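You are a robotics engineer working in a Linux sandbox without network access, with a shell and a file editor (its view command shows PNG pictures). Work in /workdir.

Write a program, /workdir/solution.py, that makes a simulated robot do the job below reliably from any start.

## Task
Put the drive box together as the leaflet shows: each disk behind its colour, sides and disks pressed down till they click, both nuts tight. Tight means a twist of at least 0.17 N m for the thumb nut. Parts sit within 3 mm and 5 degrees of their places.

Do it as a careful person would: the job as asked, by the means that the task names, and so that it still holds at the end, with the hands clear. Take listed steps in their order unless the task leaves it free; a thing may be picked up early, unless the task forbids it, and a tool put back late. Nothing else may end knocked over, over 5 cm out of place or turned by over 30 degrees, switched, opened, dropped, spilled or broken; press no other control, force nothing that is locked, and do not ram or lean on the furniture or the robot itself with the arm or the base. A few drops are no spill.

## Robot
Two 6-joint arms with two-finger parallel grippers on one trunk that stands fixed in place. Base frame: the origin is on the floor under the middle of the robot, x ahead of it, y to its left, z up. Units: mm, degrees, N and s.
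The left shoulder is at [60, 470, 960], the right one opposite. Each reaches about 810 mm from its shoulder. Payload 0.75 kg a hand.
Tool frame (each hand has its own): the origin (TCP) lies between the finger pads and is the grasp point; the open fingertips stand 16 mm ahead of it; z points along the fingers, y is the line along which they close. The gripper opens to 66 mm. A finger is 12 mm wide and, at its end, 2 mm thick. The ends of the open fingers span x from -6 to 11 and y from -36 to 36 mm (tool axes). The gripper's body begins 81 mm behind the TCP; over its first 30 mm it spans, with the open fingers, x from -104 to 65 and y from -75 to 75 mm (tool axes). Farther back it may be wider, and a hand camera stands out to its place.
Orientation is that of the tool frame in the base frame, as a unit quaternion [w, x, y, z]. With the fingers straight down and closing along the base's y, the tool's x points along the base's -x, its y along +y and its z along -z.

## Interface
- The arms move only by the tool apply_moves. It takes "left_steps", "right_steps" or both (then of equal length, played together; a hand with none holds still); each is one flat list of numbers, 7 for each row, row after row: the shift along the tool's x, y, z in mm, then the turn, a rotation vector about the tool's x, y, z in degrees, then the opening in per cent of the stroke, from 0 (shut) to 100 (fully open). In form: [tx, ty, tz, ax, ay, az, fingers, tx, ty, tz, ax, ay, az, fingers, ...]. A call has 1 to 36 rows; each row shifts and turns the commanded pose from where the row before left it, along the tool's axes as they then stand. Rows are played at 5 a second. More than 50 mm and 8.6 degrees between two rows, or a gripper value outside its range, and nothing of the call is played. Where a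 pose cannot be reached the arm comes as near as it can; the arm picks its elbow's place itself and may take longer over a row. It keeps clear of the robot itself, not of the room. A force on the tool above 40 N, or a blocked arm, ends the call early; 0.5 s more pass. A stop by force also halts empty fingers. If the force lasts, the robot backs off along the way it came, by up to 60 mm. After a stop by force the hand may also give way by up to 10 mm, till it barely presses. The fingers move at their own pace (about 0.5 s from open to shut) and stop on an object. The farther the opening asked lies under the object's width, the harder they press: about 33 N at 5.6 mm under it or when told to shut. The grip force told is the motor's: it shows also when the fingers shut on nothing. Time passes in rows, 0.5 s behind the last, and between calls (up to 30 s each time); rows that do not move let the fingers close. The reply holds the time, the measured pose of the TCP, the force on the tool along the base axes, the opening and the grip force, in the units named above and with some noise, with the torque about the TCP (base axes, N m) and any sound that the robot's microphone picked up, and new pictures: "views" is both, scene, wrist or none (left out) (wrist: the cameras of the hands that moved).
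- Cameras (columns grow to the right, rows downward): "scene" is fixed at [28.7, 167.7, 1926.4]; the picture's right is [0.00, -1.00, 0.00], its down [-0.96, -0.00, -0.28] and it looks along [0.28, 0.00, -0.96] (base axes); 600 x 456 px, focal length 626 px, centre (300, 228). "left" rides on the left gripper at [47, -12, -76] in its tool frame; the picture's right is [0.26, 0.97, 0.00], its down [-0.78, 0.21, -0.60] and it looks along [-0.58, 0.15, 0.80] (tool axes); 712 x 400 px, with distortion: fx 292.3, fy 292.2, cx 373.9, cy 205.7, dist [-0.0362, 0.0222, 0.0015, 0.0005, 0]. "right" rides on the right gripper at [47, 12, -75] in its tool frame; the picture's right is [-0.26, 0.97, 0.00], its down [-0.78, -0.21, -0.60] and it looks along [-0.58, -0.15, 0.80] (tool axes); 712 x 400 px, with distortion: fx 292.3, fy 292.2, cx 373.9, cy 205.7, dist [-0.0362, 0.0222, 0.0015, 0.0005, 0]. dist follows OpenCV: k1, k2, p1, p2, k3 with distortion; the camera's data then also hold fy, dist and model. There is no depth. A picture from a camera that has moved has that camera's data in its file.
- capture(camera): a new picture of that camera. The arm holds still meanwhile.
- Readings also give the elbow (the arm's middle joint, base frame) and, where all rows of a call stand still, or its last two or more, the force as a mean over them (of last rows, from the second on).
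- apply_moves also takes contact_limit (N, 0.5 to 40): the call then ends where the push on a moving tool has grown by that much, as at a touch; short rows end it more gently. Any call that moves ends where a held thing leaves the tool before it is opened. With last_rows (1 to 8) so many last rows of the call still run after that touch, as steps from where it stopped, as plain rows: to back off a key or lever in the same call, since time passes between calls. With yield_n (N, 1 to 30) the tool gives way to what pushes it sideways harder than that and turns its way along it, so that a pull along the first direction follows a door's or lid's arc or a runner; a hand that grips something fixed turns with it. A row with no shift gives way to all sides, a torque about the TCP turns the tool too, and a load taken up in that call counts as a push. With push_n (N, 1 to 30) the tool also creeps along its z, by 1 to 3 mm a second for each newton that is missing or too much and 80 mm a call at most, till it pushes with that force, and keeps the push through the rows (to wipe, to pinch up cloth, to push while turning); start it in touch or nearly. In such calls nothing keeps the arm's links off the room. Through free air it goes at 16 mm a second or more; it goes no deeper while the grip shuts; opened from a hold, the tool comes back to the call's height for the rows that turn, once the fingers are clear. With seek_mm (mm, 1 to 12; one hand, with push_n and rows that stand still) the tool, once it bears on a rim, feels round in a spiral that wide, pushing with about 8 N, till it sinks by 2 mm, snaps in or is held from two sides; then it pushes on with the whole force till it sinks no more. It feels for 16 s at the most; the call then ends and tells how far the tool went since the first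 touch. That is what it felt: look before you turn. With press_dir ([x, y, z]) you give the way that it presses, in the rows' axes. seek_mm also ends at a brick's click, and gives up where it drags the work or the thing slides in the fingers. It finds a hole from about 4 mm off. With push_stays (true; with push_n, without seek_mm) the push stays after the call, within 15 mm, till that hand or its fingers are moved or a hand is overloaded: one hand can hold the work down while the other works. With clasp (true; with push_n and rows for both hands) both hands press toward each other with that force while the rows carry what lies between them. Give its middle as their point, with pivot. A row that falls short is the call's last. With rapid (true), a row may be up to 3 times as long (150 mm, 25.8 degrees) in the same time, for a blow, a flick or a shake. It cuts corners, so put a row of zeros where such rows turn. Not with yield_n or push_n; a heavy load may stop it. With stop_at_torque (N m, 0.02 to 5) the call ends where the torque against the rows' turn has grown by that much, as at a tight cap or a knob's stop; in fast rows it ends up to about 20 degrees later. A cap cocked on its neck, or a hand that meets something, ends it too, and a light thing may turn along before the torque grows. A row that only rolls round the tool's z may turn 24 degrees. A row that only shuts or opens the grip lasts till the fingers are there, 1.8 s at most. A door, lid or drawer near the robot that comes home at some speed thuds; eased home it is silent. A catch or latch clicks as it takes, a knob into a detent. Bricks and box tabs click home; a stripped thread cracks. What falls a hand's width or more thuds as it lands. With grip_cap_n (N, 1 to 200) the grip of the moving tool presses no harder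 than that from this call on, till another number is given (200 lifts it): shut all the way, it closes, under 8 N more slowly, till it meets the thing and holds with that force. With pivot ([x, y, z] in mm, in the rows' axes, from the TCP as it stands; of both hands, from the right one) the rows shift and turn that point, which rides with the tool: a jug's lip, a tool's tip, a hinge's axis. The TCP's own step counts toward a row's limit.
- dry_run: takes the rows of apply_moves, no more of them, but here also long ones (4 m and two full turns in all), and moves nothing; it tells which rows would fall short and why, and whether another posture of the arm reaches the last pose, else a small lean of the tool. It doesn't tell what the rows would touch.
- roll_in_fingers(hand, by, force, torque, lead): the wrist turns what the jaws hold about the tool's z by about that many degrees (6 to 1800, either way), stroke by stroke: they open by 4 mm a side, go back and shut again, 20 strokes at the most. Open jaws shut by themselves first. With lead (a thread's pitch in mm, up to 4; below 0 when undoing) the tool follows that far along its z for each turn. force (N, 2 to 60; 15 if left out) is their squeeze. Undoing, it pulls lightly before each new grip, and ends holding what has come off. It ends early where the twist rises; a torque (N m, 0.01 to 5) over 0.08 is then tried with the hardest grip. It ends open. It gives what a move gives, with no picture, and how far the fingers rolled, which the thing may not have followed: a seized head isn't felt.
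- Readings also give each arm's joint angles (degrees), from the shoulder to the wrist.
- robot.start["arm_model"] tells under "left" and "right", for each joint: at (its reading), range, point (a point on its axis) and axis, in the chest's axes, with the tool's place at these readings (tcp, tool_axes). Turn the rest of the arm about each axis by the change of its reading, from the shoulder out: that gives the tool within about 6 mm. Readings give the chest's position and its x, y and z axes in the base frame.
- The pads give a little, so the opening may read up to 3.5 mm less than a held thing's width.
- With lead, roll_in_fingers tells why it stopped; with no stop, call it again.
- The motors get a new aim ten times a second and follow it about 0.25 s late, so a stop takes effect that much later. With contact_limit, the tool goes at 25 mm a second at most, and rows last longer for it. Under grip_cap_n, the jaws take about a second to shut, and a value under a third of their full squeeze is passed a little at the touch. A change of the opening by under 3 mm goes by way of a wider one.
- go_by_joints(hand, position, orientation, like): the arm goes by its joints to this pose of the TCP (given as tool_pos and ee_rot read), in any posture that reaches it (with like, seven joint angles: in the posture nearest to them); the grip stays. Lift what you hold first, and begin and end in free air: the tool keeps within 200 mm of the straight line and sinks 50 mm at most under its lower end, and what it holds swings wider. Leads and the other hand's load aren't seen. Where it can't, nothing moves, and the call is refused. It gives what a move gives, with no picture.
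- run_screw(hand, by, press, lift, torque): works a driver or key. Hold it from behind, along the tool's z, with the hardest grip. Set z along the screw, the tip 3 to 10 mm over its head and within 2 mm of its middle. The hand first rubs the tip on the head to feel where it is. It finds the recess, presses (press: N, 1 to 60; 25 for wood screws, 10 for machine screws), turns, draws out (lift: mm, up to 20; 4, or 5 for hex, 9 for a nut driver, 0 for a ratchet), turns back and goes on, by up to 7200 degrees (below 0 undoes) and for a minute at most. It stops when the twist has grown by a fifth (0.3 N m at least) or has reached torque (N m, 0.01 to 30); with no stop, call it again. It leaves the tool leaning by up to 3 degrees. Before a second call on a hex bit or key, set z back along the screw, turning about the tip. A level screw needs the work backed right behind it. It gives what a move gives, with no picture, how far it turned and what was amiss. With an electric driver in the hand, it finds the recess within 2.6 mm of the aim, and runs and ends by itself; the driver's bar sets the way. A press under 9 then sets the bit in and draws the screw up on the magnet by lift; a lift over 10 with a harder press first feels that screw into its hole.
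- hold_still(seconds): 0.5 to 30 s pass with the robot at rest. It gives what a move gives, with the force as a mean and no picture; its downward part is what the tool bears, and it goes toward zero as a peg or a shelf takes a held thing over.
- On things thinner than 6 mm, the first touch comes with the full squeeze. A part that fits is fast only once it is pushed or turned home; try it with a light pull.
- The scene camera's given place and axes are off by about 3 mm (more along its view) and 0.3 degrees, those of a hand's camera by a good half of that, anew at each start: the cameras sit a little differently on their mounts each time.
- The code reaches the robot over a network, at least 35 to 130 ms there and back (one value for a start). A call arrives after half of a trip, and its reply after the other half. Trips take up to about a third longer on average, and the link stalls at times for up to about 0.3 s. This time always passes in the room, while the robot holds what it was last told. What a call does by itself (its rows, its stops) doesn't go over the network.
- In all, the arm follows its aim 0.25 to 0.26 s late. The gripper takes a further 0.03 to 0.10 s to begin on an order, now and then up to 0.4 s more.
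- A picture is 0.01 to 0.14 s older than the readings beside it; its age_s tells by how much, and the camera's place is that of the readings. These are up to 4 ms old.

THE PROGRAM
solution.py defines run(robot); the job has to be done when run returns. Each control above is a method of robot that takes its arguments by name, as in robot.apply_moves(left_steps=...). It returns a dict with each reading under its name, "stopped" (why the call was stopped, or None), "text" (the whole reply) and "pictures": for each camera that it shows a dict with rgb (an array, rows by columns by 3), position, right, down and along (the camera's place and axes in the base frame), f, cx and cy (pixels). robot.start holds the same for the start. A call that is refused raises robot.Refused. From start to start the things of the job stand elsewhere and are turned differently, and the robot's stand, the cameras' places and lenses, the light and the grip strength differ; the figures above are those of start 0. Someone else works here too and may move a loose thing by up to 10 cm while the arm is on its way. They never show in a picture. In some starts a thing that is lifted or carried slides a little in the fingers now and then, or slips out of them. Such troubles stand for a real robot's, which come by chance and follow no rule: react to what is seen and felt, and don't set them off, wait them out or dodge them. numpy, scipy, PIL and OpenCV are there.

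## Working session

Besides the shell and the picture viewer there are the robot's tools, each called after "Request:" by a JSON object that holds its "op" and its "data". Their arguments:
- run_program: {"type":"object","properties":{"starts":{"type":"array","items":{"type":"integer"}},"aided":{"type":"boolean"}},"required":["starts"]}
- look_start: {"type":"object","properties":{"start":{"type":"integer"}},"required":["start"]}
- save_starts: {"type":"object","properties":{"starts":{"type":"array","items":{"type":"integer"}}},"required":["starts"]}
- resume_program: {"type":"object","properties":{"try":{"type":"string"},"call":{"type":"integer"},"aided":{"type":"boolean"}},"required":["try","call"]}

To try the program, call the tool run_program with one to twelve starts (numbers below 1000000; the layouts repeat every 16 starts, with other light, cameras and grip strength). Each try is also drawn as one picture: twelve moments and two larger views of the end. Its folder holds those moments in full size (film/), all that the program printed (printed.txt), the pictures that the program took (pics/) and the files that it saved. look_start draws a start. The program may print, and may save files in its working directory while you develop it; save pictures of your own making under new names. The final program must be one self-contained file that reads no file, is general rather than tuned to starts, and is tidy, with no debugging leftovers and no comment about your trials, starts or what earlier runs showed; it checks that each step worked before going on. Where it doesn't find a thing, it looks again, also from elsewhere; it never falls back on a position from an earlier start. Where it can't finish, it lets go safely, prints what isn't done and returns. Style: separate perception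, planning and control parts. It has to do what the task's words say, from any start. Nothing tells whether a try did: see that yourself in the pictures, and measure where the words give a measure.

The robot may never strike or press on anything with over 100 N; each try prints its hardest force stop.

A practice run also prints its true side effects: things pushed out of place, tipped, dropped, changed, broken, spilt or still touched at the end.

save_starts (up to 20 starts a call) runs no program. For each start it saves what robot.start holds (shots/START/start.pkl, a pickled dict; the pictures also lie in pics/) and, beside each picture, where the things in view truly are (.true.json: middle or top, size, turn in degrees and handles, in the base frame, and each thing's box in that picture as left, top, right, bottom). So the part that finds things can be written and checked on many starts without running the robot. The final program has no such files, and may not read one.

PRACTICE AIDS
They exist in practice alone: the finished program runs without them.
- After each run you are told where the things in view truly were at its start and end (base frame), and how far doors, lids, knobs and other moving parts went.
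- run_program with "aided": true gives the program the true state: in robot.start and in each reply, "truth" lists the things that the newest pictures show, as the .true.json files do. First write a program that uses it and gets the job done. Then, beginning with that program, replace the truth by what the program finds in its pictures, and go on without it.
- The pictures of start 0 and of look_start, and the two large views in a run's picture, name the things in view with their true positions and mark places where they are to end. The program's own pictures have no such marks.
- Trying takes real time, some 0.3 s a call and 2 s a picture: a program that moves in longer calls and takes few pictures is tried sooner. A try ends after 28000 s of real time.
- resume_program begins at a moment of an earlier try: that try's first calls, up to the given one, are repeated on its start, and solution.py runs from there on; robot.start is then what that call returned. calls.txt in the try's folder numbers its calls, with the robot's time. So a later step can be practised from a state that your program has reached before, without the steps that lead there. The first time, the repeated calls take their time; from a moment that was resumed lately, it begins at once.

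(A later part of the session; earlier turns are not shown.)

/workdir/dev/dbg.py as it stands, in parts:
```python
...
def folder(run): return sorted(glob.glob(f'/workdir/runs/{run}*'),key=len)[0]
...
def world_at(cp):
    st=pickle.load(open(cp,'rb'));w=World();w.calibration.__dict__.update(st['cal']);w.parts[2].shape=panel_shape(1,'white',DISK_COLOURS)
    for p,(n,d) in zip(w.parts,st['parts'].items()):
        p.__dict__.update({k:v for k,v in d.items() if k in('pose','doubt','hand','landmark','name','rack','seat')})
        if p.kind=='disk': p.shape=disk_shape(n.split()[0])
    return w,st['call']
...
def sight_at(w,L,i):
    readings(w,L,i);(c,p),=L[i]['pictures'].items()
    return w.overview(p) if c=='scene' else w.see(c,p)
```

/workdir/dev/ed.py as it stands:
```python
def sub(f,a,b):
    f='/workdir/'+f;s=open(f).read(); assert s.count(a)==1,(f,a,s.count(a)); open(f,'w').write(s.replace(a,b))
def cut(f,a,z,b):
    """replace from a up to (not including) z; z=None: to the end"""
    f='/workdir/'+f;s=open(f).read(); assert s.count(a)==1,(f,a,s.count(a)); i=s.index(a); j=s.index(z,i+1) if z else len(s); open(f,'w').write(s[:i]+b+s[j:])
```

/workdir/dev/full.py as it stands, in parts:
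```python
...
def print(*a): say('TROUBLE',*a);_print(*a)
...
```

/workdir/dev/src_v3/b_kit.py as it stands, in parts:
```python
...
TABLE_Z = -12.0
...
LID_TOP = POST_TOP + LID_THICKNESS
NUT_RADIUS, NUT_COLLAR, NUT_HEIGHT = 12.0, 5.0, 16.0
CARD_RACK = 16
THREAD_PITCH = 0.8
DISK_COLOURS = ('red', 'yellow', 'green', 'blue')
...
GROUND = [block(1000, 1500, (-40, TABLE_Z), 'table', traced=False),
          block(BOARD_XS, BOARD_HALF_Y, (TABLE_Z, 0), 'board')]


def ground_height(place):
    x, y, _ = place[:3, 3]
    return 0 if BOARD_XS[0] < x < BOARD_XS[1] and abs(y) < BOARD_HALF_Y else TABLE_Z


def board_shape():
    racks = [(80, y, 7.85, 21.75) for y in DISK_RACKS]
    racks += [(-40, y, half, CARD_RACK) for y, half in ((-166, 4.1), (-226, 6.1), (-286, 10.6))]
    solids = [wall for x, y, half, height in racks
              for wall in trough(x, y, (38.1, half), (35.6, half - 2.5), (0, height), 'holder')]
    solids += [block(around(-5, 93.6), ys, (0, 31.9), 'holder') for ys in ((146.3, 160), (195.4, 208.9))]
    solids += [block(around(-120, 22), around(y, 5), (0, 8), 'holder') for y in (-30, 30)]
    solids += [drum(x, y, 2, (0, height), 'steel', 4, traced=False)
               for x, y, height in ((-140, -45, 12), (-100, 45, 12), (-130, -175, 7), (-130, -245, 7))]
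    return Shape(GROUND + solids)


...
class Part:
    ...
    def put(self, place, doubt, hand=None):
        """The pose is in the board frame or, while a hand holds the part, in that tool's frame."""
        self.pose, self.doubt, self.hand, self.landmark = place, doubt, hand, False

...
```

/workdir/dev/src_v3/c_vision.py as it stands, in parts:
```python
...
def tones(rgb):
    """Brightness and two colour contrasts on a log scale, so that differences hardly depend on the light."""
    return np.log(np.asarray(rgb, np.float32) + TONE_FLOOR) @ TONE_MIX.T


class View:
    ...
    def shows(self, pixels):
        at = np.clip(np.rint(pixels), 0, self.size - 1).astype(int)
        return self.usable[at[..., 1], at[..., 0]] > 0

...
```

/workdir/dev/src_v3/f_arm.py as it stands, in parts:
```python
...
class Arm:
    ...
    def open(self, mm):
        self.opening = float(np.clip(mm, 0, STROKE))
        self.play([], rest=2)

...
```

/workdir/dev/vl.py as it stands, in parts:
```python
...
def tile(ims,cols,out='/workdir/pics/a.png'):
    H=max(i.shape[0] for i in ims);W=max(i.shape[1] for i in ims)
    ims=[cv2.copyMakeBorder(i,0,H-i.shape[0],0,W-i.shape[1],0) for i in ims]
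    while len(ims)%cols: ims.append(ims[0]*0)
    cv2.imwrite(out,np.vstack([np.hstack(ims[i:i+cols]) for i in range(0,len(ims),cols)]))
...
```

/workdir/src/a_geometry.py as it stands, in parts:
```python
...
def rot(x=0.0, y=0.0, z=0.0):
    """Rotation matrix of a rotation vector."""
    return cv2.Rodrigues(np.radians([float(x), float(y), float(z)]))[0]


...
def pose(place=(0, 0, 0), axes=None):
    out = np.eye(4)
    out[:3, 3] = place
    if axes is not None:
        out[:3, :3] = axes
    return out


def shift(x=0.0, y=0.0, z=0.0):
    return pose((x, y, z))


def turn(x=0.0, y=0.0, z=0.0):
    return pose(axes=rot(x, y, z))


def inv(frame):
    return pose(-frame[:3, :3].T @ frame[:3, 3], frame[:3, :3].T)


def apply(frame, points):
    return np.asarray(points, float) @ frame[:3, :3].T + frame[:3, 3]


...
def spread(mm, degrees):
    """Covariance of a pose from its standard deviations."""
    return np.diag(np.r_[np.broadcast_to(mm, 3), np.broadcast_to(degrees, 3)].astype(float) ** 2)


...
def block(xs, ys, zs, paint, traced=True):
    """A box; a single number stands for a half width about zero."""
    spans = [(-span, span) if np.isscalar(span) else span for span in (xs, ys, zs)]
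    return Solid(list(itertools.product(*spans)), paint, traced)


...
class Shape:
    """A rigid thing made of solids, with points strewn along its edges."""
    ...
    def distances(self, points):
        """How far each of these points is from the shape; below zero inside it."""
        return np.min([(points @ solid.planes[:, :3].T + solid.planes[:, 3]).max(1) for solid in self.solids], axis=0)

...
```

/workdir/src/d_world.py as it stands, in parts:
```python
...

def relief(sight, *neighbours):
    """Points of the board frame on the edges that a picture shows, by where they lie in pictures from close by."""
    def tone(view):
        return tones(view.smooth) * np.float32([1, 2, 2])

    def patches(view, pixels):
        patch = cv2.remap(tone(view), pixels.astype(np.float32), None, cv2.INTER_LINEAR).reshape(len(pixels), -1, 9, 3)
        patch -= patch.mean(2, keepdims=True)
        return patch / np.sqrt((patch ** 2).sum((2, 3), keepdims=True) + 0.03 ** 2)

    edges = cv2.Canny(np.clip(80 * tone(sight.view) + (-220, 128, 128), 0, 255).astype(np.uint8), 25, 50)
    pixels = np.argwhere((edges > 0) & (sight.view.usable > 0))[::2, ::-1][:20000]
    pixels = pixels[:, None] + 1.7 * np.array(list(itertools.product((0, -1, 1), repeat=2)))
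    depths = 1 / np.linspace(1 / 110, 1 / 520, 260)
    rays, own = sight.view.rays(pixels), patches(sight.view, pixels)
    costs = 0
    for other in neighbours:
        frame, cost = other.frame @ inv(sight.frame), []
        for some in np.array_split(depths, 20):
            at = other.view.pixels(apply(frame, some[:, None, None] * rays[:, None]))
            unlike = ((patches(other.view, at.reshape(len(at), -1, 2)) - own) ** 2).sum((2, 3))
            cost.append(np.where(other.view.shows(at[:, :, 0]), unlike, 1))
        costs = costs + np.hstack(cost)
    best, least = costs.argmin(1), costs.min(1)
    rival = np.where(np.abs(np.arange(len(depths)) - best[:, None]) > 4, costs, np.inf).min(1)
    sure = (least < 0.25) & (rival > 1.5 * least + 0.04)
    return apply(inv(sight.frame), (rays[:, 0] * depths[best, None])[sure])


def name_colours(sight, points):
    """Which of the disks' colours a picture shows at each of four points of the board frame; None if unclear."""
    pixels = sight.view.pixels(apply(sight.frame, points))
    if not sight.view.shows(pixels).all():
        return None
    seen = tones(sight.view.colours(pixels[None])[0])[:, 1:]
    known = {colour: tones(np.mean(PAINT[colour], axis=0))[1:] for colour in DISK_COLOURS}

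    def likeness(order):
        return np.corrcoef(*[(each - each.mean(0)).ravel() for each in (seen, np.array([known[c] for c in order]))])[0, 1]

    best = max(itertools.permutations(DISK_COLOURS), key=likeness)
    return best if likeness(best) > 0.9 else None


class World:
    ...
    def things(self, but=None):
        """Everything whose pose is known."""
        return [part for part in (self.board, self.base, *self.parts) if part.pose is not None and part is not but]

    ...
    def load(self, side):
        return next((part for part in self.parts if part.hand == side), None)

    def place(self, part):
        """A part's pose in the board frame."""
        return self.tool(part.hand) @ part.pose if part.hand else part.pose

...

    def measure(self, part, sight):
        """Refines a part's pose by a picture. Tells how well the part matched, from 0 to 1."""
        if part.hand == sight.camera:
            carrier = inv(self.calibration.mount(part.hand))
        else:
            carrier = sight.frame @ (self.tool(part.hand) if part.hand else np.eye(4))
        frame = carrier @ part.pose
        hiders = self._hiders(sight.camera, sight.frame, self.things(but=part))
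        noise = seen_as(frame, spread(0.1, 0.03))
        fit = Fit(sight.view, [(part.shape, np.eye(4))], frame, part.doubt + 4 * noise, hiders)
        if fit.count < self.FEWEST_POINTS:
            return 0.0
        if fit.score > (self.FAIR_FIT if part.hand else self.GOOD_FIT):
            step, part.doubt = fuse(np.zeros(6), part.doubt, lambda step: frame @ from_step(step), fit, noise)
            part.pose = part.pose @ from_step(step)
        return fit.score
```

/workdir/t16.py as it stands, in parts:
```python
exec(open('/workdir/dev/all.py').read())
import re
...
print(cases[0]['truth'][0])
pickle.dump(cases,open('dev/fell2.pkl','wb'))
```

View /workdir/pics/a.png

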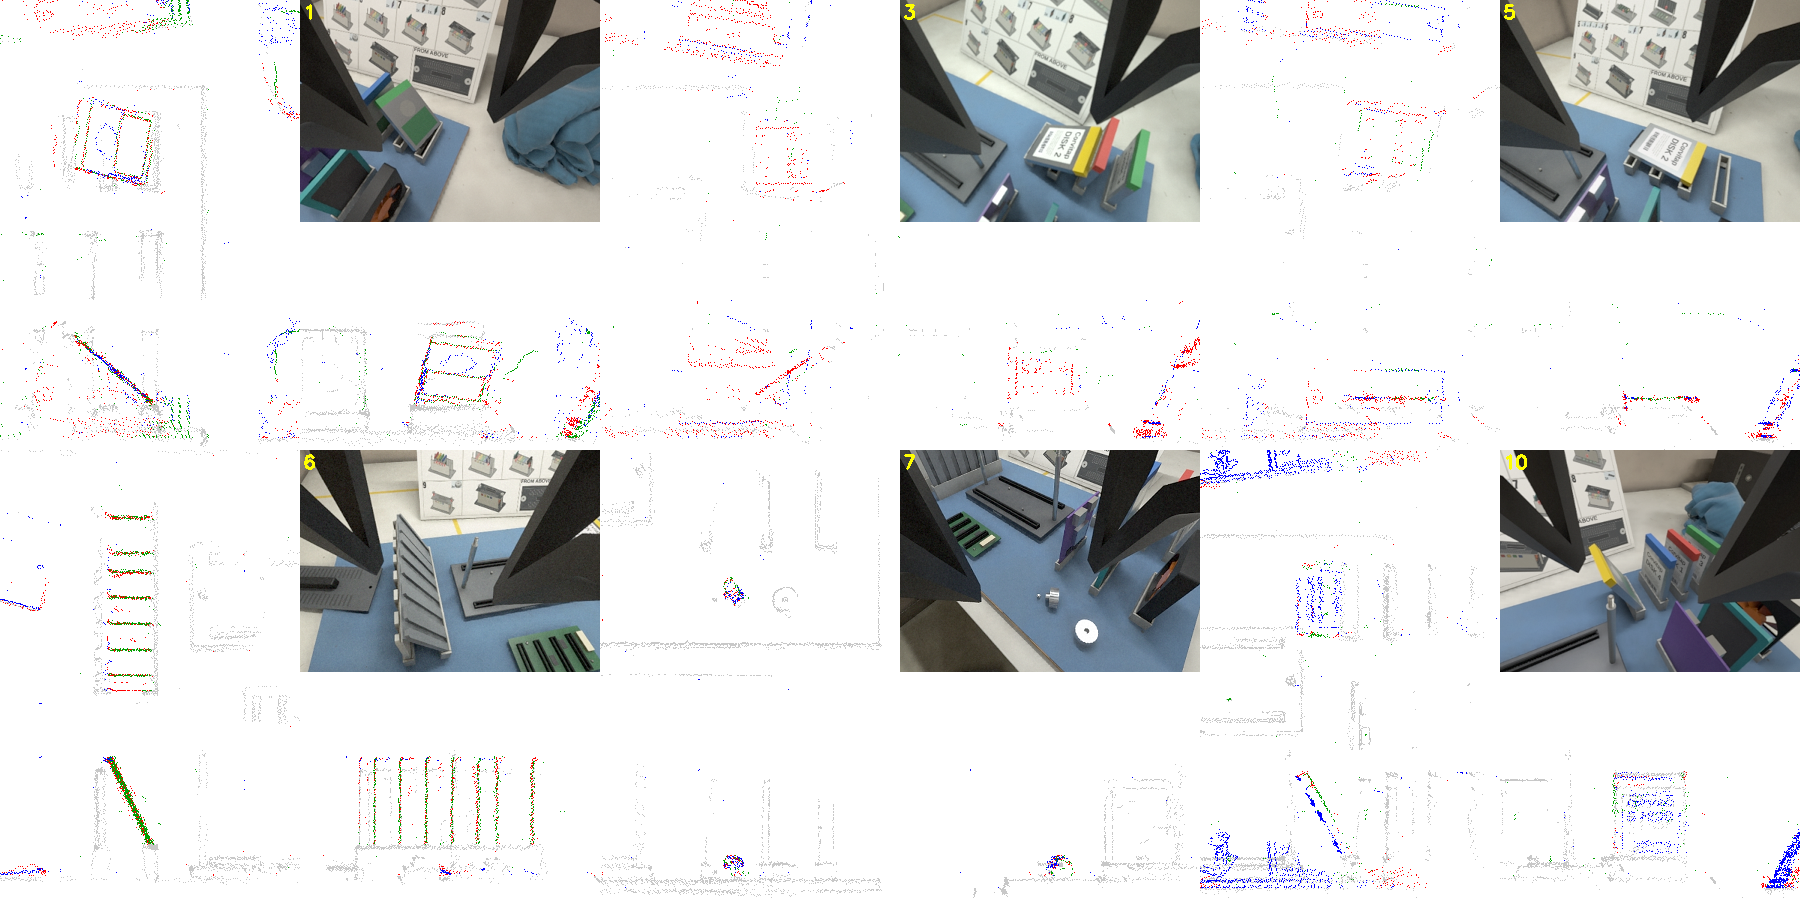

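```bash
cd /workdir && python3 - <<'E'
exec(open('dev/ed.py').read())
cut('src/d_world.py','def relief(','def name_colours(','''def relief(sight, *neighbours):
    """Points of the board frame on the edges that a picture shows, by where they lie in pictures from close by."""
    def tone(view):
        return tones(view.smooth) * np.float32([1, 2, 2])

    def patches(picture, pixels):
        patch = cv2.remap(picture, pixels.astype(np.float32), None, cv2.INTER_LINEAR)
        patch -= patch.mean(0)
        return patch / np.sqrt(np.einsum('ijk,ijk->j', patch, patch) + 0.03 ** 2)[:, None]

    edges = cv2.Canny(np.clip(80 * tone(sight.view) + (-220, 128, 128), 0, 255).astype(np.uint8), 25, 50)
    pixels = np.argwhere((edges > 0) & (sight.view.usable > 0))[:30000, ::-1]
    pixels = pixels + 1.7 * np.array(list(itertools.product((0, -1, 1), repeat=2)))[:, None]
    rays, own = sight.view.rays(pixels), patches(tone(sight.view), pixels)
    depths = 1 / np.linspace(1 / 110, 1 / 600, 270)
    costs = np.zeros((len(depths), pixels.shape[1]))
    for other in neighbours:
        frame, picture = other.frame @ inv(sight.frame), tone(other.view)
        for cost, depth in zip(costs, depths):
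            at = other.view.pixels(apply(frame, depth * rays))
            cost += np.where(other.view.shows(at[0]), ((patches(picture, at) - own) ** 2).sum(0).sum(1), 1)
    best, least = costs.argmin(0), costs.min(0)
    rival = np.where(np.abs(np.arange(len(depths))[:, None] - best) > 4, costs, np.inf).min(0)
    sure = (least < 0.25) & (rival > 1.5 * least + 0.04)
    return apply(inv(sight.frame), (rays[0] * depths[best, None])[sure])


def box_on_points(shape, points):
    """The pose at which the faces, and above all the edges, of a shape's bounding box meet most of these points."""
    rng, half = np.random.default_rng(0), (shape.high - shape.low) / 2
    points = rng.permutation(points[np.unique(points // 3, axis=0, return_index=True)[1]])[:500]
    turns = Rotation.from_quat(rng.normal(size=(3000, 4))).as_matrix()
    places = rng.choice(points, 3000) + (turns @ (half * rng.uniform(-1, 1, (3000, 3)))[..., None])[..., 0]
    for scale in 0.4 * 0.88 ** np.arange(28):
        outside = np.sort(np.abs((points - places[:, None]) @ turns) - half) / (2 + 15 * scale)
        nearness = 1 / (1 + outside[..., 1:] ** 2)
        scores = (nearness[..., 1] * (1 + nearness[..., 0])).mean(1) - 0.001 * places[:, 2]
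        best = np.tile(np.argsort(-scores)[:50], 10)
        steps = scale * rng.normal(size=(500, 6)) * (np.arange(500) >= 50)[:, None] * (rng.random((500, 6)) < 0.4)
        places = places[best] + (turns[best] @ (half.mean() * steps[:, :3, None]))[..., 0]
        turns = turns[best] @ Rotation.from_rotvec(steps[:, 3:]).as_matrix()
    return pose(places[0], turns[0])


def ways_to_lie(part, box):
    """The poses that a part may have if its bounding box has about this pose, and the doubt about each."""
    if part.kind != 'nut':
        flips = [turn(*180 * axis) for axis in np.eye(4, 3)]
        return [box @ flip @ pose(-part.shape.middle) for flip in flips], spread(2.5, 2)
    lies = [(0, 0), (0, 180), *itertools.product(range(0, 360, 30), (NUT_LEAN, 90))]
    places = [pose(box[:3, 3], rot(z=yaw) @ rot(y=tilt)) @ pose(-part.shape.middle) for yaw, tilt in lies]
    return [grounded(part.shape, place) for place in places], spread(2, 5)


''')
sub('src/d_world.py','''    def measure(self, part, sight):''','''    def match(self, part, place, doubt, sights):
        """Fits a part to several pictures, beginning at this pose. Tells how well it matches them all."""
        part.put(place, doubt)
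        for share in (1, 0.1):
            part.doubt = part.doubt + share * doubt
            scores = [self.measure(part, sight) for sight in sights]
        return np.mean(scores)

    def locate(self, part, groups):
        """Looks for a part that may lie anyhow, in groups of pictures from nearby places. Tells whether it is there."""
        sights = [group[0] for group in groups]
        points = np.vstack([relief(*group) for group in groups])
        for other in self.things(but=part):
            points = points[other.shape.distances(apply(inv(self.place(other)), points)) > 3.5]
        points = points[WORKPLACE.distances(points) < 0]
        rated = []
        while len(points) > 15 and len(rated) < 12:
            places, doubt = ways_to_lie(part, box_on_points(part.shape, points))
            rated += [(self.match(part, place, doubt, sights), part.pose, part.doubt) for place in places]
            points = points[part.shape.distances(apply(inv(places[0]), points)) > 8]
        return rated

    def measure(self, part, sight):''')
sub('src/b_kit.py','NUT_RADIUS, NUT_COLLAR, NUT_HEIGHT = 12.0, 5.0, 16.0\n','NUT_RADIUS, NUT_COLLAR, NUT_HEIGHT = 12.0, 5.0, 16.0\nNUT_LEAN = 34  # its tilt when it rests on its collar and its rim\n')
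sub('src/b_kit.py','''

def board_shape():''','''

def grounded(shape, place):
    """This pose, raised or lowered till the shape just touches the ground."""
    return shift(z=ground_height(place) - apply(place, shape.corners)[:, 2].min()) @ place


def board_shape():''')
sub('src/b_kit.py','''(TABLE_Z, 0), 'board')]
''','''(TABLE_Z, 0), 'board')]
WORKPLACE = Shape([block((-240, 190), (-410, 500), (TABLE_Z, 230), 'table')])
''')
E
cat > t21.py <<'E'
exec(open('/workdir/dev/all.py').read())
cases=pickle.load(open('dev/fell2.pkl','rb'));ims=[]
for k in map(int,sys.argv[1:]):
    c=cases[k];L=load(c['run']);w,_=world_at(f"{folder(c['run'])}/cp_{c['call']}.pkl")
    p=[p for p in w.parts if p.name==c['name']][0];S=[sight_at(w,L,i) for i in c['calls']]
    t=time.time();R=w.locate(p,[S[i:i+3] for i in (0,3,6)])
    def err(P):
        e,tr=min(((np.round(apply(c['B']@P,(p.shape.low*(1,1,0)+p.shape.high)/2)-t['centre']).astype(int).tolist(),t['tilt']) for t in c['truth']),key=lambda x:np.linalg.norm(x[0]))
        return f"{e} t{np.degrees(np.arccos(P[2,2].clip(-1,1))):.0f}/{tr} x{P[0,0]:.1f}".replace(', ',',')
    print(k,p.name,round(time.time()-t),' | '.join(f'{s:.2f} {err(P)}' for s,P,_ in sorted(R,key=lambda r:-r[0])[:5]))
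E
python3 t21.py 1 3 5 6 10 > /tmp/a.txt & python3 t21.py 0 2 4 7 8 9 11 12; wait; cat /tmp/a.txt
```

```text
0 left nut 21 0.96 [0,-1,0] t1/0 x0.5 | 0.96 [0,-1,0] t1/0 x-1.0 | 0.96 [0,-1,0] t0/0 x1.0 | 0.95 [0,-1,0] t1/0 x-0.9 | 0.95 [0,0,0] t1/0 x-0.9
2 left nut 19 0.77 [0,0,0] t178/180 x-1.0 | 0.75 [0,0,-5] t2/180 x1.0 | 0.75 [0,0,-4] t3/180 x0.5 | 0.72 [0,0,-5] t4/180 x-0.8 | 0.69 [0,0,-4] t5/180 x-0.4
4 left nut 23 0.96 [1,0,0] t1/0 x-0.8 | 0.96 [1,0,0] t1/0 x1.0 | 0.94 [1,0,0] t1/0 x-0.5 | 0.94 [1,0,0] t1/0 x0.5 | 0.74 [1,0,5] t179/0 x-1.0
7 left nut 26 0.88 [0,0,0] t89/90 x0.0 | 0.88 [0,0,0] t90/90 x-0.0 | 0.86 [0,0,0] t90/90 x0.1 | 0.79 [3,-4,0] t91/90 x-0.1 | 0.79 [3,-4,0] t90/90 x-0.1
8 left nut 23 0.99 [0,0,0] t1/0 x-0.4 | 0.98 [0,0,0] t1/0 x0.1 | 0.98 [0,0,0] t0/0 x-0.5 | 0.98 [0,0,0] t1/0 x0.5 | 0.97 [0,0,0] t0/0 x1.0
9 left nut 22 0.40 [89,296,6] t98/0 x0.0 | 0.40 [87,298,6] t90/0 x0.0 | 0.31 [88,299,11] t89/0 x-0.0 | 0.22 [89,298,4] t178/0 x-1.0 | 0.22 [88,296,6] t83/0 x-0.1
11 left nut 21 0.95 [0,0,0] t180/180 x-1.0 | 0.86 [0,0,-5] t1/180 x-1.0 | 0.86 [0,0,-5] t0/180 x1.0 | 0.84 [0,0,-5] t1/180 x-0.9 | 0.84 [0,0,-4] t1/180 x0.8
12 left nut 19 0.66 [0,1,0] t3/0 x0.4 | 0.65 [1,0,1] t2/0 x-0.9 | 0.65 [1,0,1] t5/0 x-1.0 | 0.65 [0,0,1] t1/0 x1.0 | 0.63 [0,1,0] t3/0 x0.0
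1 green disk 26 0.78 [0,0,0] t51/51 x-1.0 | 0.77 [0,0,0] t51/51 x1.0 | 0.74 [107,211,-89] t90/51 x-0.3 | 0.74 [107,216,-88] t89/51 x0.3 | 0.66 [-1,-5,-5] t130/51 x-1.0
3 yellow disk 23 0.44 [100,69,-90] t89/56 x-0.1 | 0.39 [99,63,-91] t89/56 x0.1 | 0.37 [99,46,-92] t91/56 x-0.1 | 0.31 [106,53,-79] t91/56 x0.1 | 0.22 [1,17,-12] t124/56 x-1.0
5 yellow disk 25 0.82 [0,0,0] t90/90 x1.0 | 0.82 [0,0,0] t90/90 x-1.0 | 0.47 [3,-6,-1] t89/90 x1.0 | 0.42 [3,-6,-1] t89/90 x-1.0 | 0.39 [92,48,-85] t3/90 x0.0
6 rear panel 31 0.67 [4,2,-1] t155/25 x-0.0 | 0.65 [-3,4,8] t154/25 x0.0 | 0.51 [2,0,3] t27/25 x-0.0 | 0.46 [1,4,9] t26/25 x0.0 | 0.29 [12,184,-54] t80/25 x-0.2
10 yellow disk 30 0.84 [0,0,0] t30/30 x-1.0 | 0.84 [1,0,0] t30/30 x1.0 | 0.47 [-1,3,6] t150/30 x1.0 | 0.46 [126,204,-83] t89/30 x-0.7 | 0.45 [125,204,-81] t89/30 x0.7
```

```bash
cd /workdir && ls && wc -l src/*.py && cat dev/mk.sh && diff -q src dev/src_v3
```

```text
__pycache__
dev
pics
runs
shots
solution.py
src
start0
t1.py
t10.py
t11.py
t12.py
t13.py
t14.py
t15.py
t16.py
t17.py
t18.py
t19.py
t2.py
t20.py
t21.py
t22.py
t3.py
t4.py
t5.py
t6.py
t7.py
t8.py
t9.py
   149 src/a_geometry.py
   274 src/b_kit.py
   246 src/c_vision.py
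   421 src/d_world.py
   335 src/e_plan.py
   173 src/f_arm.py
   475 src/g_skills.py
    60 src/h_job.py
  2133 total
cd /workdir; cat src/[a-z]_*.py dev/rec.py dev/$1.py > solution.py; python3 -m py_compile solution.py
Files src/a_geometry.py and dev/src_v3/a_geometry.py differ
Files src/b_kit.py and dev/src_v3/b_kit.py differ
Files src/d_world.py and dev/src_v3/d_world.py differ
Files src/e_plan.py and dev/src_v3/e_plan.py differ
```

```bash
cd /workdir && cat src/a_geometry.py src/b_kit.py
```

```text
import contextlib
import itertools

import cv2
import numpy as np
from scipy.spatial import ConvexHull
from scipy.spatial.transform import Rotation


# =====================================================================================================
# Geometry: poses are 4 x 4 matrices, lengths are in mm and angles in degrees
# =====================================================================================================

def rot(x=0.0, y=0.0, z=0.0):
    """Rotation matrix of a rotation vector."""
    return cv2.Rodrigues(np.radians([float(x), float(y), float(z)]))[0]


def rotvec(matrix):
    return np.degrees(Rotation.from_matrix(matrix[:3, :3]).as_rotvec())


def pose(place=(0, 0, 0), axes=None):
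    out = np.eye(4)
    out[:3, 3] = place
    if axes is not None:
        out[:3, :3] = axes
    return out


def shift(x=0.0, y=0.0, z=0.0):
    return pose((x, y, z))


def turn(x=0.0, y=0.0, z=0.0):
    return pose(axes=rot(x, y, z))


def inv(frame):
    return pose(-frame[:3, :3].T @ frame[:3, 3], frame[:3, :3].T)


def apply(frame, points):
    return np.asarray(points, float) @ frame[:3, :3].T + frame[:3, 3]


def from_step(step):
    """Pose of a step: three shifts and a rotation vector."""
    return pose(step[:3], rot(*step[3:6]))


def to_step(frame):
    return np.r_[frame[:3, 3], rotvec(frame)]


def between(start, end, share):
    return start @ from_step(share * to_step(inv(start) @ end))


def gap(start, end):
    """Distance and angle between two poses."""
    step = to_step(inv(start) @ end)
    return np.linalg.norm(step[:3]), np.linalg.norm(step[3:])


def step_map(frame):
    """Matrix that turns a small step of `frame` (in its own axes) into the same step of its parent."""
    axes, (x, y, z) = frame[:3, :3], frame[:3, 3]
    lever = np.radians([[0, -z, y], [z, 0, -x], [-y, x, 0]])
    return np.block([[axes, lever @ axes], [np.zeros((3, 3)), axes]])


def spread(mm, degrees):
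    """Covariance of a pose from its standard deviations."""
    return np.diag(np.r_[np.broadcast_to(mm, 3), np.broadcast_to(degrees, 3)].astype(float) ** 2)


def heading(frame):
    return np.degrees(np.arctan2(frame[1, 0], frame[0, 0]))


def wrap(angle, period=360.0):
    return (angle + period / 2) % period - period / 2


class Solid:
    """A convex solid with its face planes and the edges that a camera can see."""

    def __init__(self, corners, paint, traced=True):
        self.corners = np.asarray(corners, float)
        self.paint = paint
        hull = ConvexHull(self.corners)
        _, first = np.unique(hull.equations.round(4) + 0.0, axis=0, return_index=True)
        self.planes = hull.equations[first]
        self.edges = []
        on_face = np.abs(self.corners @ self.planes[:, :3].T + self.planes[:, 3]) < 1e-4
        for a, b in itertools.combinations(range(len(self.corners)) if traced else (), 2):
            faces = np.flatnonzero(on_face[a] & on_face[b])
            if len(faces) >= 2:
                self.edges.append((self.corners[a], self.corners[b], *self.planes[faces[[0, -1]], :3]))


def block(xs, ys, zs, paint, traced=True):
    """A box; a single number stands for a half width about zero."""
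    spans = [(-span, span) if np.isscalar(span) else span for span in (xs, ys, zs)]
    return Solid(list(itertools.product(*spans)), paint, traced)


def prism(outline, half_y, paint):
    return Solid([(x, y, z) for y in (-half_y, half_y) for x, z in outline], paint)


def around(middle, half):
    return middle - half, middle + half


def drum(x, y, radius, zs, paint, sides=12, traced=True):
    angles = np.arange(sides) * 2 * np.pi / sides
    return Solid([(x + radius * np.cos(a), y + radius * np.sin(a), z) for z in zs for a in angles], paint, traced)


class Shape:
    """A rigid thing made of solids, with points strewn along its edges."""
    PITCH = 1.5

    def __init__(self, solids):
        self.solids = solids
        self.corners = np.vstack([solid.corners for solid in solids])
        edges = np.array([edge for solid in solids for edge in solid.edges]).reshape(-1, 4, 3)
        runs = edges[:, 1] - edges[:, 0]
        lengths = np.linalg.norm(runs, axis=1)
        counts = np.ceil(lengths / self.PITCH).astype(int)
        self.edge = edge = np.repeat(np.arange(len(edges)), counts)
        share = (np.arange(len(edge)) - (np.cumsum(counts) - counts)[edge] + 0.5) / counts[edge]
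        self.points = edges[edge, 0] + runs[edge] * share[:, None]
        self.runs = runs[edge] / counts[edge, None]
        self.faces = edges[edge, 2:]
        self.rounded = np.einsum('ij,ij->i', self.faces[:, 0], self.faces[:, 1]) > 0.8
        self.sparse = np.vstack([self.corners, self.points[np.unique(self.points // 6, axis=0, return_index=True)[1]]])
        self.low, self.high = self.corners.min(0), self.corners.max(0)
        self.middle = (self.low + self.high) / 2

    def distances(self, points):
        """How far each of these points is from the shape; below zero inside it."""
        return np.min([(points @ solid.planes[:, :3].T + solid.planes[:, 3]).max(1) for solid in self.solids], axis=0)

    def distance(self, points):
        """How near the nearest of these points comes to the shape, up to 60 mm."""
        return self.distances(points[((points > self.low - 60) & (points < self.high + 60)).all(1)]).min(initial=60)


# =====================================================================================================
# The kit. The board frame has its origin on the job board, under the middle of the box's base
# =====================================================================================================

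PAINT = {  # colours of faces that look up, and of the others
    'table': ((200, 200, 190), (200, 200, 190)), 'board': ((70, 110, 155), (90, 70, 50)),
    'base': ((90, 92, 98), (30, 40, 52)), 'black': ((22, 22, 24), (12, 12, 13)),
    'steel': ((200, 200, 200), (80, 100, 115)), 'holder': ((170, 170, 165), (100, 102, 102)),
    'circuit': ((55, 105, 65), (25, 55, 35)), 'cream': ((225, 220, 185), (110, 110, 85)),
    'grey': ((130, 135, 145), (72, 78, 88)), 'white': ((220, 220, 215), (130, 130, 125)),
    'aluminium': ((170, 175, 178), (120, 130, 138)), 'red': ((200, 70, 70), (130, 30, 30)),
    'yellow': ((240, 210, 60), (170, 140, 20)), 'green': ((70, 165, 85), (30, 105, 45)),
    'blue': ((65, 110, 210), (25, 60, 135)), 'purple': ((140, 100, 190), (60, 35, 100)),
    'teal': ((70, 180, 175), (20, 110, 110)), 'fan': ((55, 55, 58), (22, 22, 23)),
    'mesh': ((45, 45, 45), (40, 40, 42)), 'lid': ((80, 82, 88), (35, 37, 40)),
    'handle': ((35, 35, 37), (18, 18, 19)), 'nut': ((190, 190, 188), np.full(3, np.nan)),
    'finger': ((20, 20, 20), (20, 20, 20)), 'shiny': (np.full(3, np.nan), np.full(3, np.nan))}

TABLE_Z = -12.0
USUAL_BOARD_HEIGHT = 752.0
BOARD_XS, BOARD_HALF_Y = (-173.8, 143.8), 339.0
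BASE_TOP, RAIL_TOP, RAIL_X = 14.0, 22.0, 37.1
POST_Y, POST_TOP = 100.0, 124.5
PANEL_HEIGHT, DISK_HEIGHT, CARD_HEIGHT, LID_THICKNESS = 110.0, 106.0, 100.0, 3.0
LID_TOP = POST_TOP + LID_THICKNESS
NUT_RADIUS, NUT_COLLAR, NUT_HEIGHT = 12.0, 5.0, 16.0
NUT_LEAN = 34  # its tilt when it rests on its collar and its rim
CARD_RACK = 16
THREAD_PITCH = 0.8
DISK_COLOURS = ('red', 'yellow', 'green', 'blue')
BAYS = (54.0, 28.0, 2.0, -24.0)
DISK_RACKS = (-160.0, -202.0, -244.0, -286.0)
SWATCH_Z = 92.0
RIBS = ((90, 81.5), (74.5, 59.3), (48.7, 33.3), (22.7, 7.3), (-3.3, -18.7), (-29.3, -46.5), (-49.5, -68), (-84, -90))


def trough(x, y, outer, inner, zs, paint):
    """Four walls round a slot; `outer` and `inner` are half widths along x and y."""
    if outer[0] > outer[1]:
        return [wall for s in (-1, 1) for wall in (
            block(around(x, outer[0]), (y + s * inner[1], y + s * outer[1]), zs, paint),
            block((x + s * inner[0], x + s * outer[0]), around(y, inner[1]), zs, paint))]
    return [wall for s in (-1, 1) for wall in (
        block((x + s * inner[0], x + s * outer[0]), around(y, outer[1]), zs, paint),
        block(around(x, inner[0]), (y + s * inner[1], y + s * outer[1]), zs, paint))]


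GROUND = [block(1000, 1500, (-40, TABLE_Z), 'table', traced=False),
          block(BOARD_XS, BOARD_HALF_Y, (TABLE_Z, 0), 'board')]
WORKPLACE = Shape([block((-240, 190), (-410, 500), (TABLE_Z, 230), 'table')])


def ground_height(place):
    x, y, _ = place[:3, 3]
    return 0 if BOARD_XS[0] < x < BOARD_XS[1] and abs(y) < BOARD_HALF_Y else TABLE_Z


def grounded(shape, place):
    """This pose, raised or lowered till the shape just touches the ground."""
    return shift(z=ground_height(place) - apply(place, shape.corners)[:, 2].min()) @ place


def board_shape():
    racks = [(80, y, 7.85, 21.75) for y in DISK_RACKS]
    racks += [(-40, y, half, CARD_RACK) for y, half in ((-166, 4.1), (-226, 6.1), (-286, 10.6))]
    solids = [wall for x, y, half, height in racks
              for wall in trough(x, y, (38.1, half), (35.6, half - 2.5), (0, height), 'holder')]
    solids += [block(around(-5, 93.6), ys, (0, 31.9), 'holder') for ys in ((146.3, 160), (195.4, 208.9))]
    solids += [block(around(-120, 22), around(y, 5), (0, 8), 'holder') for y in (-30, 30)]
    solids += [drum(x, y, 2, (0, height), 'steel', 4, traced=False)
               for x, y, height in ((-140, -45, 12), (-100, 45, 12), (-130, -175, 7), (-130, -245, 7))]
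    return Shape(GROUND + solids)


def base_shape():
    solids = [block(51.15, 111.4, (0, BASE_TOP), 'base')]
    for s in (-1, 1):
        solids += trough(s * RAIL_X, 0, (4.9, 93.4), (1.8, 91.4), (BASE_TOP, 21.8), 'black')
        solids += [drum(0, s * POST_Y, 4, (BASE_TOP, POST_TOP), 'steel'),
                   drum(0, s * POST_Y, 2.4, (POST_TOP, 136.5), 'steel')]
    return Shape(solids)


def backplane_shape():
    solids = [block(28, 58, (0, 2), 'circuit'), block((-7, 19), (-55, -45), (2, 7.8), 'cream')]
    for y in BAYS:
        solids += trough(-4, y - 8, (22.9, 4), (21.3, 2.2), (2, 8.3), 'black')
    return Shape(solids)


def panel_shape(inward, paint, swatches=()):
    section = ((-1.5, 0), (1.5, 0), (1.5, 106.5), (-0.1, PANEL_HEIGHT - 0.2), (-1.5, PANEL_HEIGHT - 0.2))
    solids = [prism([(inward * x, z) for x, z in section], 90, paint)]
    for left, right in RIBS:
        profile = ((left, 10), (right, 10), (left, 106.5), (right, 106.5), (left - 1.66, 110), (right + 1.66, 110))
        solids.append(Solid([(inward * x, y, z) for x in (1.4, 5.65) for y, z in profile], paint))
    solids += [block((-1.6, 0), around(y, 8), around(SWATCH_Z, 8), colour) for y, colour in zip(BAYS, swatches)]
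    return Shape(solids)


def disk_shape(colour):
    return Shape([block(35, 4.8, (6, 92.1), 'aluminium'), block(35, 4.85, (92.1, DISK_HEIGHT), colour)])


def controller_shape():
    plugs = [block((s * 7.7, s * 24), (-9.1, -1), (87.3, CARD_HEIGHT), 'shiny') for s in (-1, 1)]
    return Shape([block(35, 1, (0, CARD_HEIGHT), 'purple'), *plugs])


def filter_shape():
    return Shape([block(34.85, 3.1, (0, CARD_HEIGHT), 'teal'), block(28, 3.15, (7.5, 92.3), 'mesh')])


def fan_shape():
    return Shape([block(34.85, 7.5, (0, CARD_HEIGHT), 'fan')])


def lid_shape():
    holes = [drum(0, y, 3, (1, LID_THICKNESS + 0.05), 'shiny') for y in (-POST_Y, POST_Y)]
    return Shape([block(41.8, 110, (0, LID_THICKNESS), 'lid'), block(7.5, 39, (LID_THICKNESS, 20.4), 'handle'), *holes])


def nut_shape():
    return Shape([drum(0, 0, NUT_RADIUS, (NUT_COLLAR, NUT_HEIGHT), 'nut', sides=24),
                  drum(0, 0, 4.7, (0, NUT_COLLAR), 'shiny'), drum(0, 0, 2.8, (6, NUT_HEIGHT + 0.05), 'black', sides=16)])


class Part:
    """A thing of the job. `rack` is its pose at the start (None if it lies about loose), `seat` its pose in the
    box, and `rim` the height over its seat at which it first meets the box."""

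    def __init__(self, kind, name, shape, rack, seat=None, rim=0):
        self.kind, self.name, self.shape, self.rack, self.seat, self.rim = kind, name, shape, rack, seat, rim
        self.latches, self.slotted = kind in ('panel', 'disk'), kind in ('disk', 'card')
        self.pose, self.doubt, self.hand = rack, spread(0.5, 0.5), None
        self.landmark = rack is not None

    def put(self, place, doubt, hand=None):
        """The pose is in the board frame or, while a hand holds the part, in that tool's frame."""
        self.pose, self.doubt, self.hand, self.landmark = place, doubt, hand, False

    @property
    def in_box(self):
        loose = self.pose is None or self.seat is None or self.hand
        return not loose and gap(self.pose, self.seat)[0] < 25

    @property
    def askew(self):
        middle = pose((self.shape.low + self.shape.high) / 2)
        mm, degrees = gap(self.pose @ middle, self.seat @ middle)
        return mm > 2.5 or degrees > 3

    @property
    def top(self):
        """The point at which it can be pressed down."""
        middle = (self.shape.low[0] + self.shape.high[0]) / 2
        return np.array({'panel': (middle, 15, PANEL_HEIGHT), 'backplane': (0, 7, 2)}.get(
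            self.kind, (0, 0, self.shape.high[2])))


def kit_list():
    """The parts in the leaflet's order. The disks get their colours and seats once these have been seen."""
    across = turn(z=90)
    return [
        Part('backplane', 'backplane', backplane_shape(), shift(-120, 0, 8.3), shift(0, 8, BASE_TOP), 5),
        Part('panel', 'rear panel', panel_shape(-1, 'grey'), shift(-5, 155.05) @ across, shift(RAIL_X, 0, BASE_TOP), 8),
        Part('panel', 'front panel', panel_shape(1, 'white', ['shiny'] * 4), shift(-5, 199.95) @ across,
             shift(-RAIL_X, 0, BASE_TOP), 8),
        *[Part('disk', 'disk', disk_shape('shiny'), shift(80, rack), disk_seat(bay), 101)
          for rack, bay in zip(DISK_RACKS, BAYS)],
        Part('card', 'controller', controller_shape(), shift(-40, -165.7) @ turn(x=3), shift(0, -48, RAIL_TOP), 102),
        Part('card', 'filter', filter_shape(), shift(-40, -226), shift(0, 78, RAIL_TOP), 102),
        Part('card', 'fan', fan_shape(), shift(-40, -286), shift(0, -76, RAIL_TOP), 102),
        Part('lid', 'lid', lid_shape(), None, shift(0, 0, POST_TOP), 13),
        *[Part('nut', name, nut_shape(), None, shift(0, y, LID_TOP), 10)
          for name, y in (('left nut', POST_Y), ('right nut', -POST_Y))]]


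def disk_seat(bay):
    return shift(0, bay, BASE_TOP + 2.8)


# =====================================================================================================
# The robot: kinematics of an arm and the shape of a hand
# =====================================================================================================

SIDES = ('left', 'right')
OTHER = {'left': 'right', 'right': 'left'}
SHOULDER = {'left': np.array([60, 470, 960.0]), 'right': np.array([60, -470, 960.0])}
JOINT_SIGNS = {'left': np.array([-1, 1, 1, -1, 1, -1]), 'right': np.ones(6)}
CAMERA_MOUNT = {'left': from_step([47.4, -12.2, -76.45, -31.2, -23.97, 72.41]),
                'right': from_step([47.4, 12.2, -76.45, -25.7, -33.33, 100.8])}
UPPER_ARM, FOREARM, HAND_LENGTH = np.array([59.55, 0, 300]), 300.0, 199.7
FLANGE = rot(y=90)
STROKE = 66.0


def aimed(place, yaw=0.0, pitch=0.0, roll=0.0):
    """Tool pose with the fingers down, then swung ahead by `pitch` and turned left by `yaw`."""
    return pose(place, rot(z=yaw) @ rot(y=180 - pitch) @ rot(z=roll))


def arm_chain(joints):
    """A point on each joint's axis, the axes, and the tool's pose, all as seen from the shoulder."""
    upper = rot(z=joints[0]) @ rot(y=joints[1])
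    fore = upper @ rot(y=joints[2] - 90) @ rot(x=joints[3])
    hand = fore @ rot(y=joints[4]) @ rot(x=joints[5]) @ FLANGE
    elbow = upper @ UPPER_ARM
    wrist = elbow + FOREARM * fore[:, 0]
    points = np.array([np.zeros(3), np.zeros(3), elbow, wrist, wrist, wrist])
    axes = np.array([(0, 0, 1), upper[:, 1], upper[:, 1], fore[:, 0], fore[:, 1], hand[:, 2]])
    return points, axes, pose(wrist + HAND_LENGTH * hand[:, 2], hand)


def arm_joints(tool):
    """Joint angles for a tool pose that is given from the shoulder. Beyond its reach the arm is straight."""
    wrist = tool[:3, 3] - HAND_LENGTH * tool[:3, 2]
    far, upper = np.linalg.norm(wrist), np.linalg.norm(UPPER_ARM)
    at_shoulder, at_wrist = np.degrees(np.arccos(np.clip(
        [(upper ** 2 + far ** 2 - FOREARM ** 2) / (2 * upper * far),
         (FOREARM ** 2 + far ** 2 - upper ** 2) / (2 * FOREARM * far)], -1, 1)))
    waist, rise = np.degrees([np.arctan2(wrist[1], wrist[0]), np.arcsin(wrist[2] / far)])
    shoulder = 90 - rise - at_shoulder - np.degrees(np.arctan2(UPPER_ARM[0], UPPER_ARM[2]))
    elbow = 90 - rise + at_wrist - shoulder
    rest = (rot(z=waist) @ rot(y=shoulder + elbow - 90)).T @ tool[:3, :3] @ FLANGE.T
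    hand = np.arctan2(rest[1, 0], -rest[2, 0]), np.arccos(np.clip(rest[0, 0], -1, 1)), np.arctan2(*rest[0, 1:])
    return np.r_[waist, shoulder, elbow, np.degrees(hand)]


def arm_levers(joints, point=(0, 0, 0)):
    """Shift (mm) and turn (degrees) of a point in the tool's frame for a degree of each joint, along the base axes."""
    points, axes, tool = arm_chain(joints)
    return np.vstack([np.radians(np.cross(axes, apply(tool, point) - points)).T, axes.T])


def gravity_torques(joints):
    points, axes, tool = arm_chain(joints)
    centres = np.array([0.65 * points[2], points[2] + 180 * axes[3], apply(tool, (-12, 0, 90 - HAND_LENGTH))])
    weights = np.outer([0.8, 0.7, 0.8], (0, 0, -9.81e-3))
    first_link = (0, 0, 1, 2, 2, 2)
    return np.array([np.cross(centres[k:] - point, weights[k:]).sum(0) @ axis
                     for point, axis, k in zip(points, axes, first_link)])


def finger_shape(outward):
    """A finger, with the inner face of its tip at y = 0."""
    tip = [(x, y, 16) for x in (-1.5, 8.3) for y in (-0.16, 2.0)]
    waist = [(15.7, 17.5, -20), (15.0, 3.3, -20), (-14.2, 3.35, -20), (-9.0, 17.5, -20)]
    root = [(28.5, 5.5, -48), (28.5, 28, -48), (20.5, 5.5, -62), (20.5, 35, -62), (-28, 6, -56), (-28, 30, -56),
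            (-24, 6, -76), (-24, 38, -76)]
    mirror = np.array([1, outward, 1])
    return Shape([Solid(np.array(tip + waist) * mirror, 'finger'),
                  Solid(np.array(waist + root) * mirror, 'finger', traced=False)])


FINGERS = {outward: finger_shape(outward) for outward in (-1, 1)}
HAND = Shape([block((-27, 23), 75, (-103, -77), 'finger'), block((-33, 30), 32, (-222, -100), 'finger'),
              prism(((22, -85), (22, -92), (53, -95), (66, -83), (54, -70), (44, -70)), 26, 'finger'),
              prism(((-30, -114), (-30, -134), (-73, -138), (-113, -119), (-103, -96)), 23, 'finger')])
FOREARM_SHAPE = Shape([block((0, FOREARM), 32, 28, 'finger')])


def fingers_at(width):
    """Both fingers as (shape, pose in the tool's frame)."""
    return [(shape, shift(y=outward * width / 2)) for outward, shape in FINGERS.items()]


def arm_bodies(joints, width):
    """Forearm, hand and fingers as (shape, pose from the shoulder)."""
    points, axes, tool = arm_chain(joints)
    forearm = pose(points[2], np.c_[axes[3], axes[4], np.cross(axes[3], axes[4])])
    return [(FOREARM_SHAPE, forearm), (HAND, tool)] + [(shape, tool @ place) for shape, place in fingers_at(width)]
```

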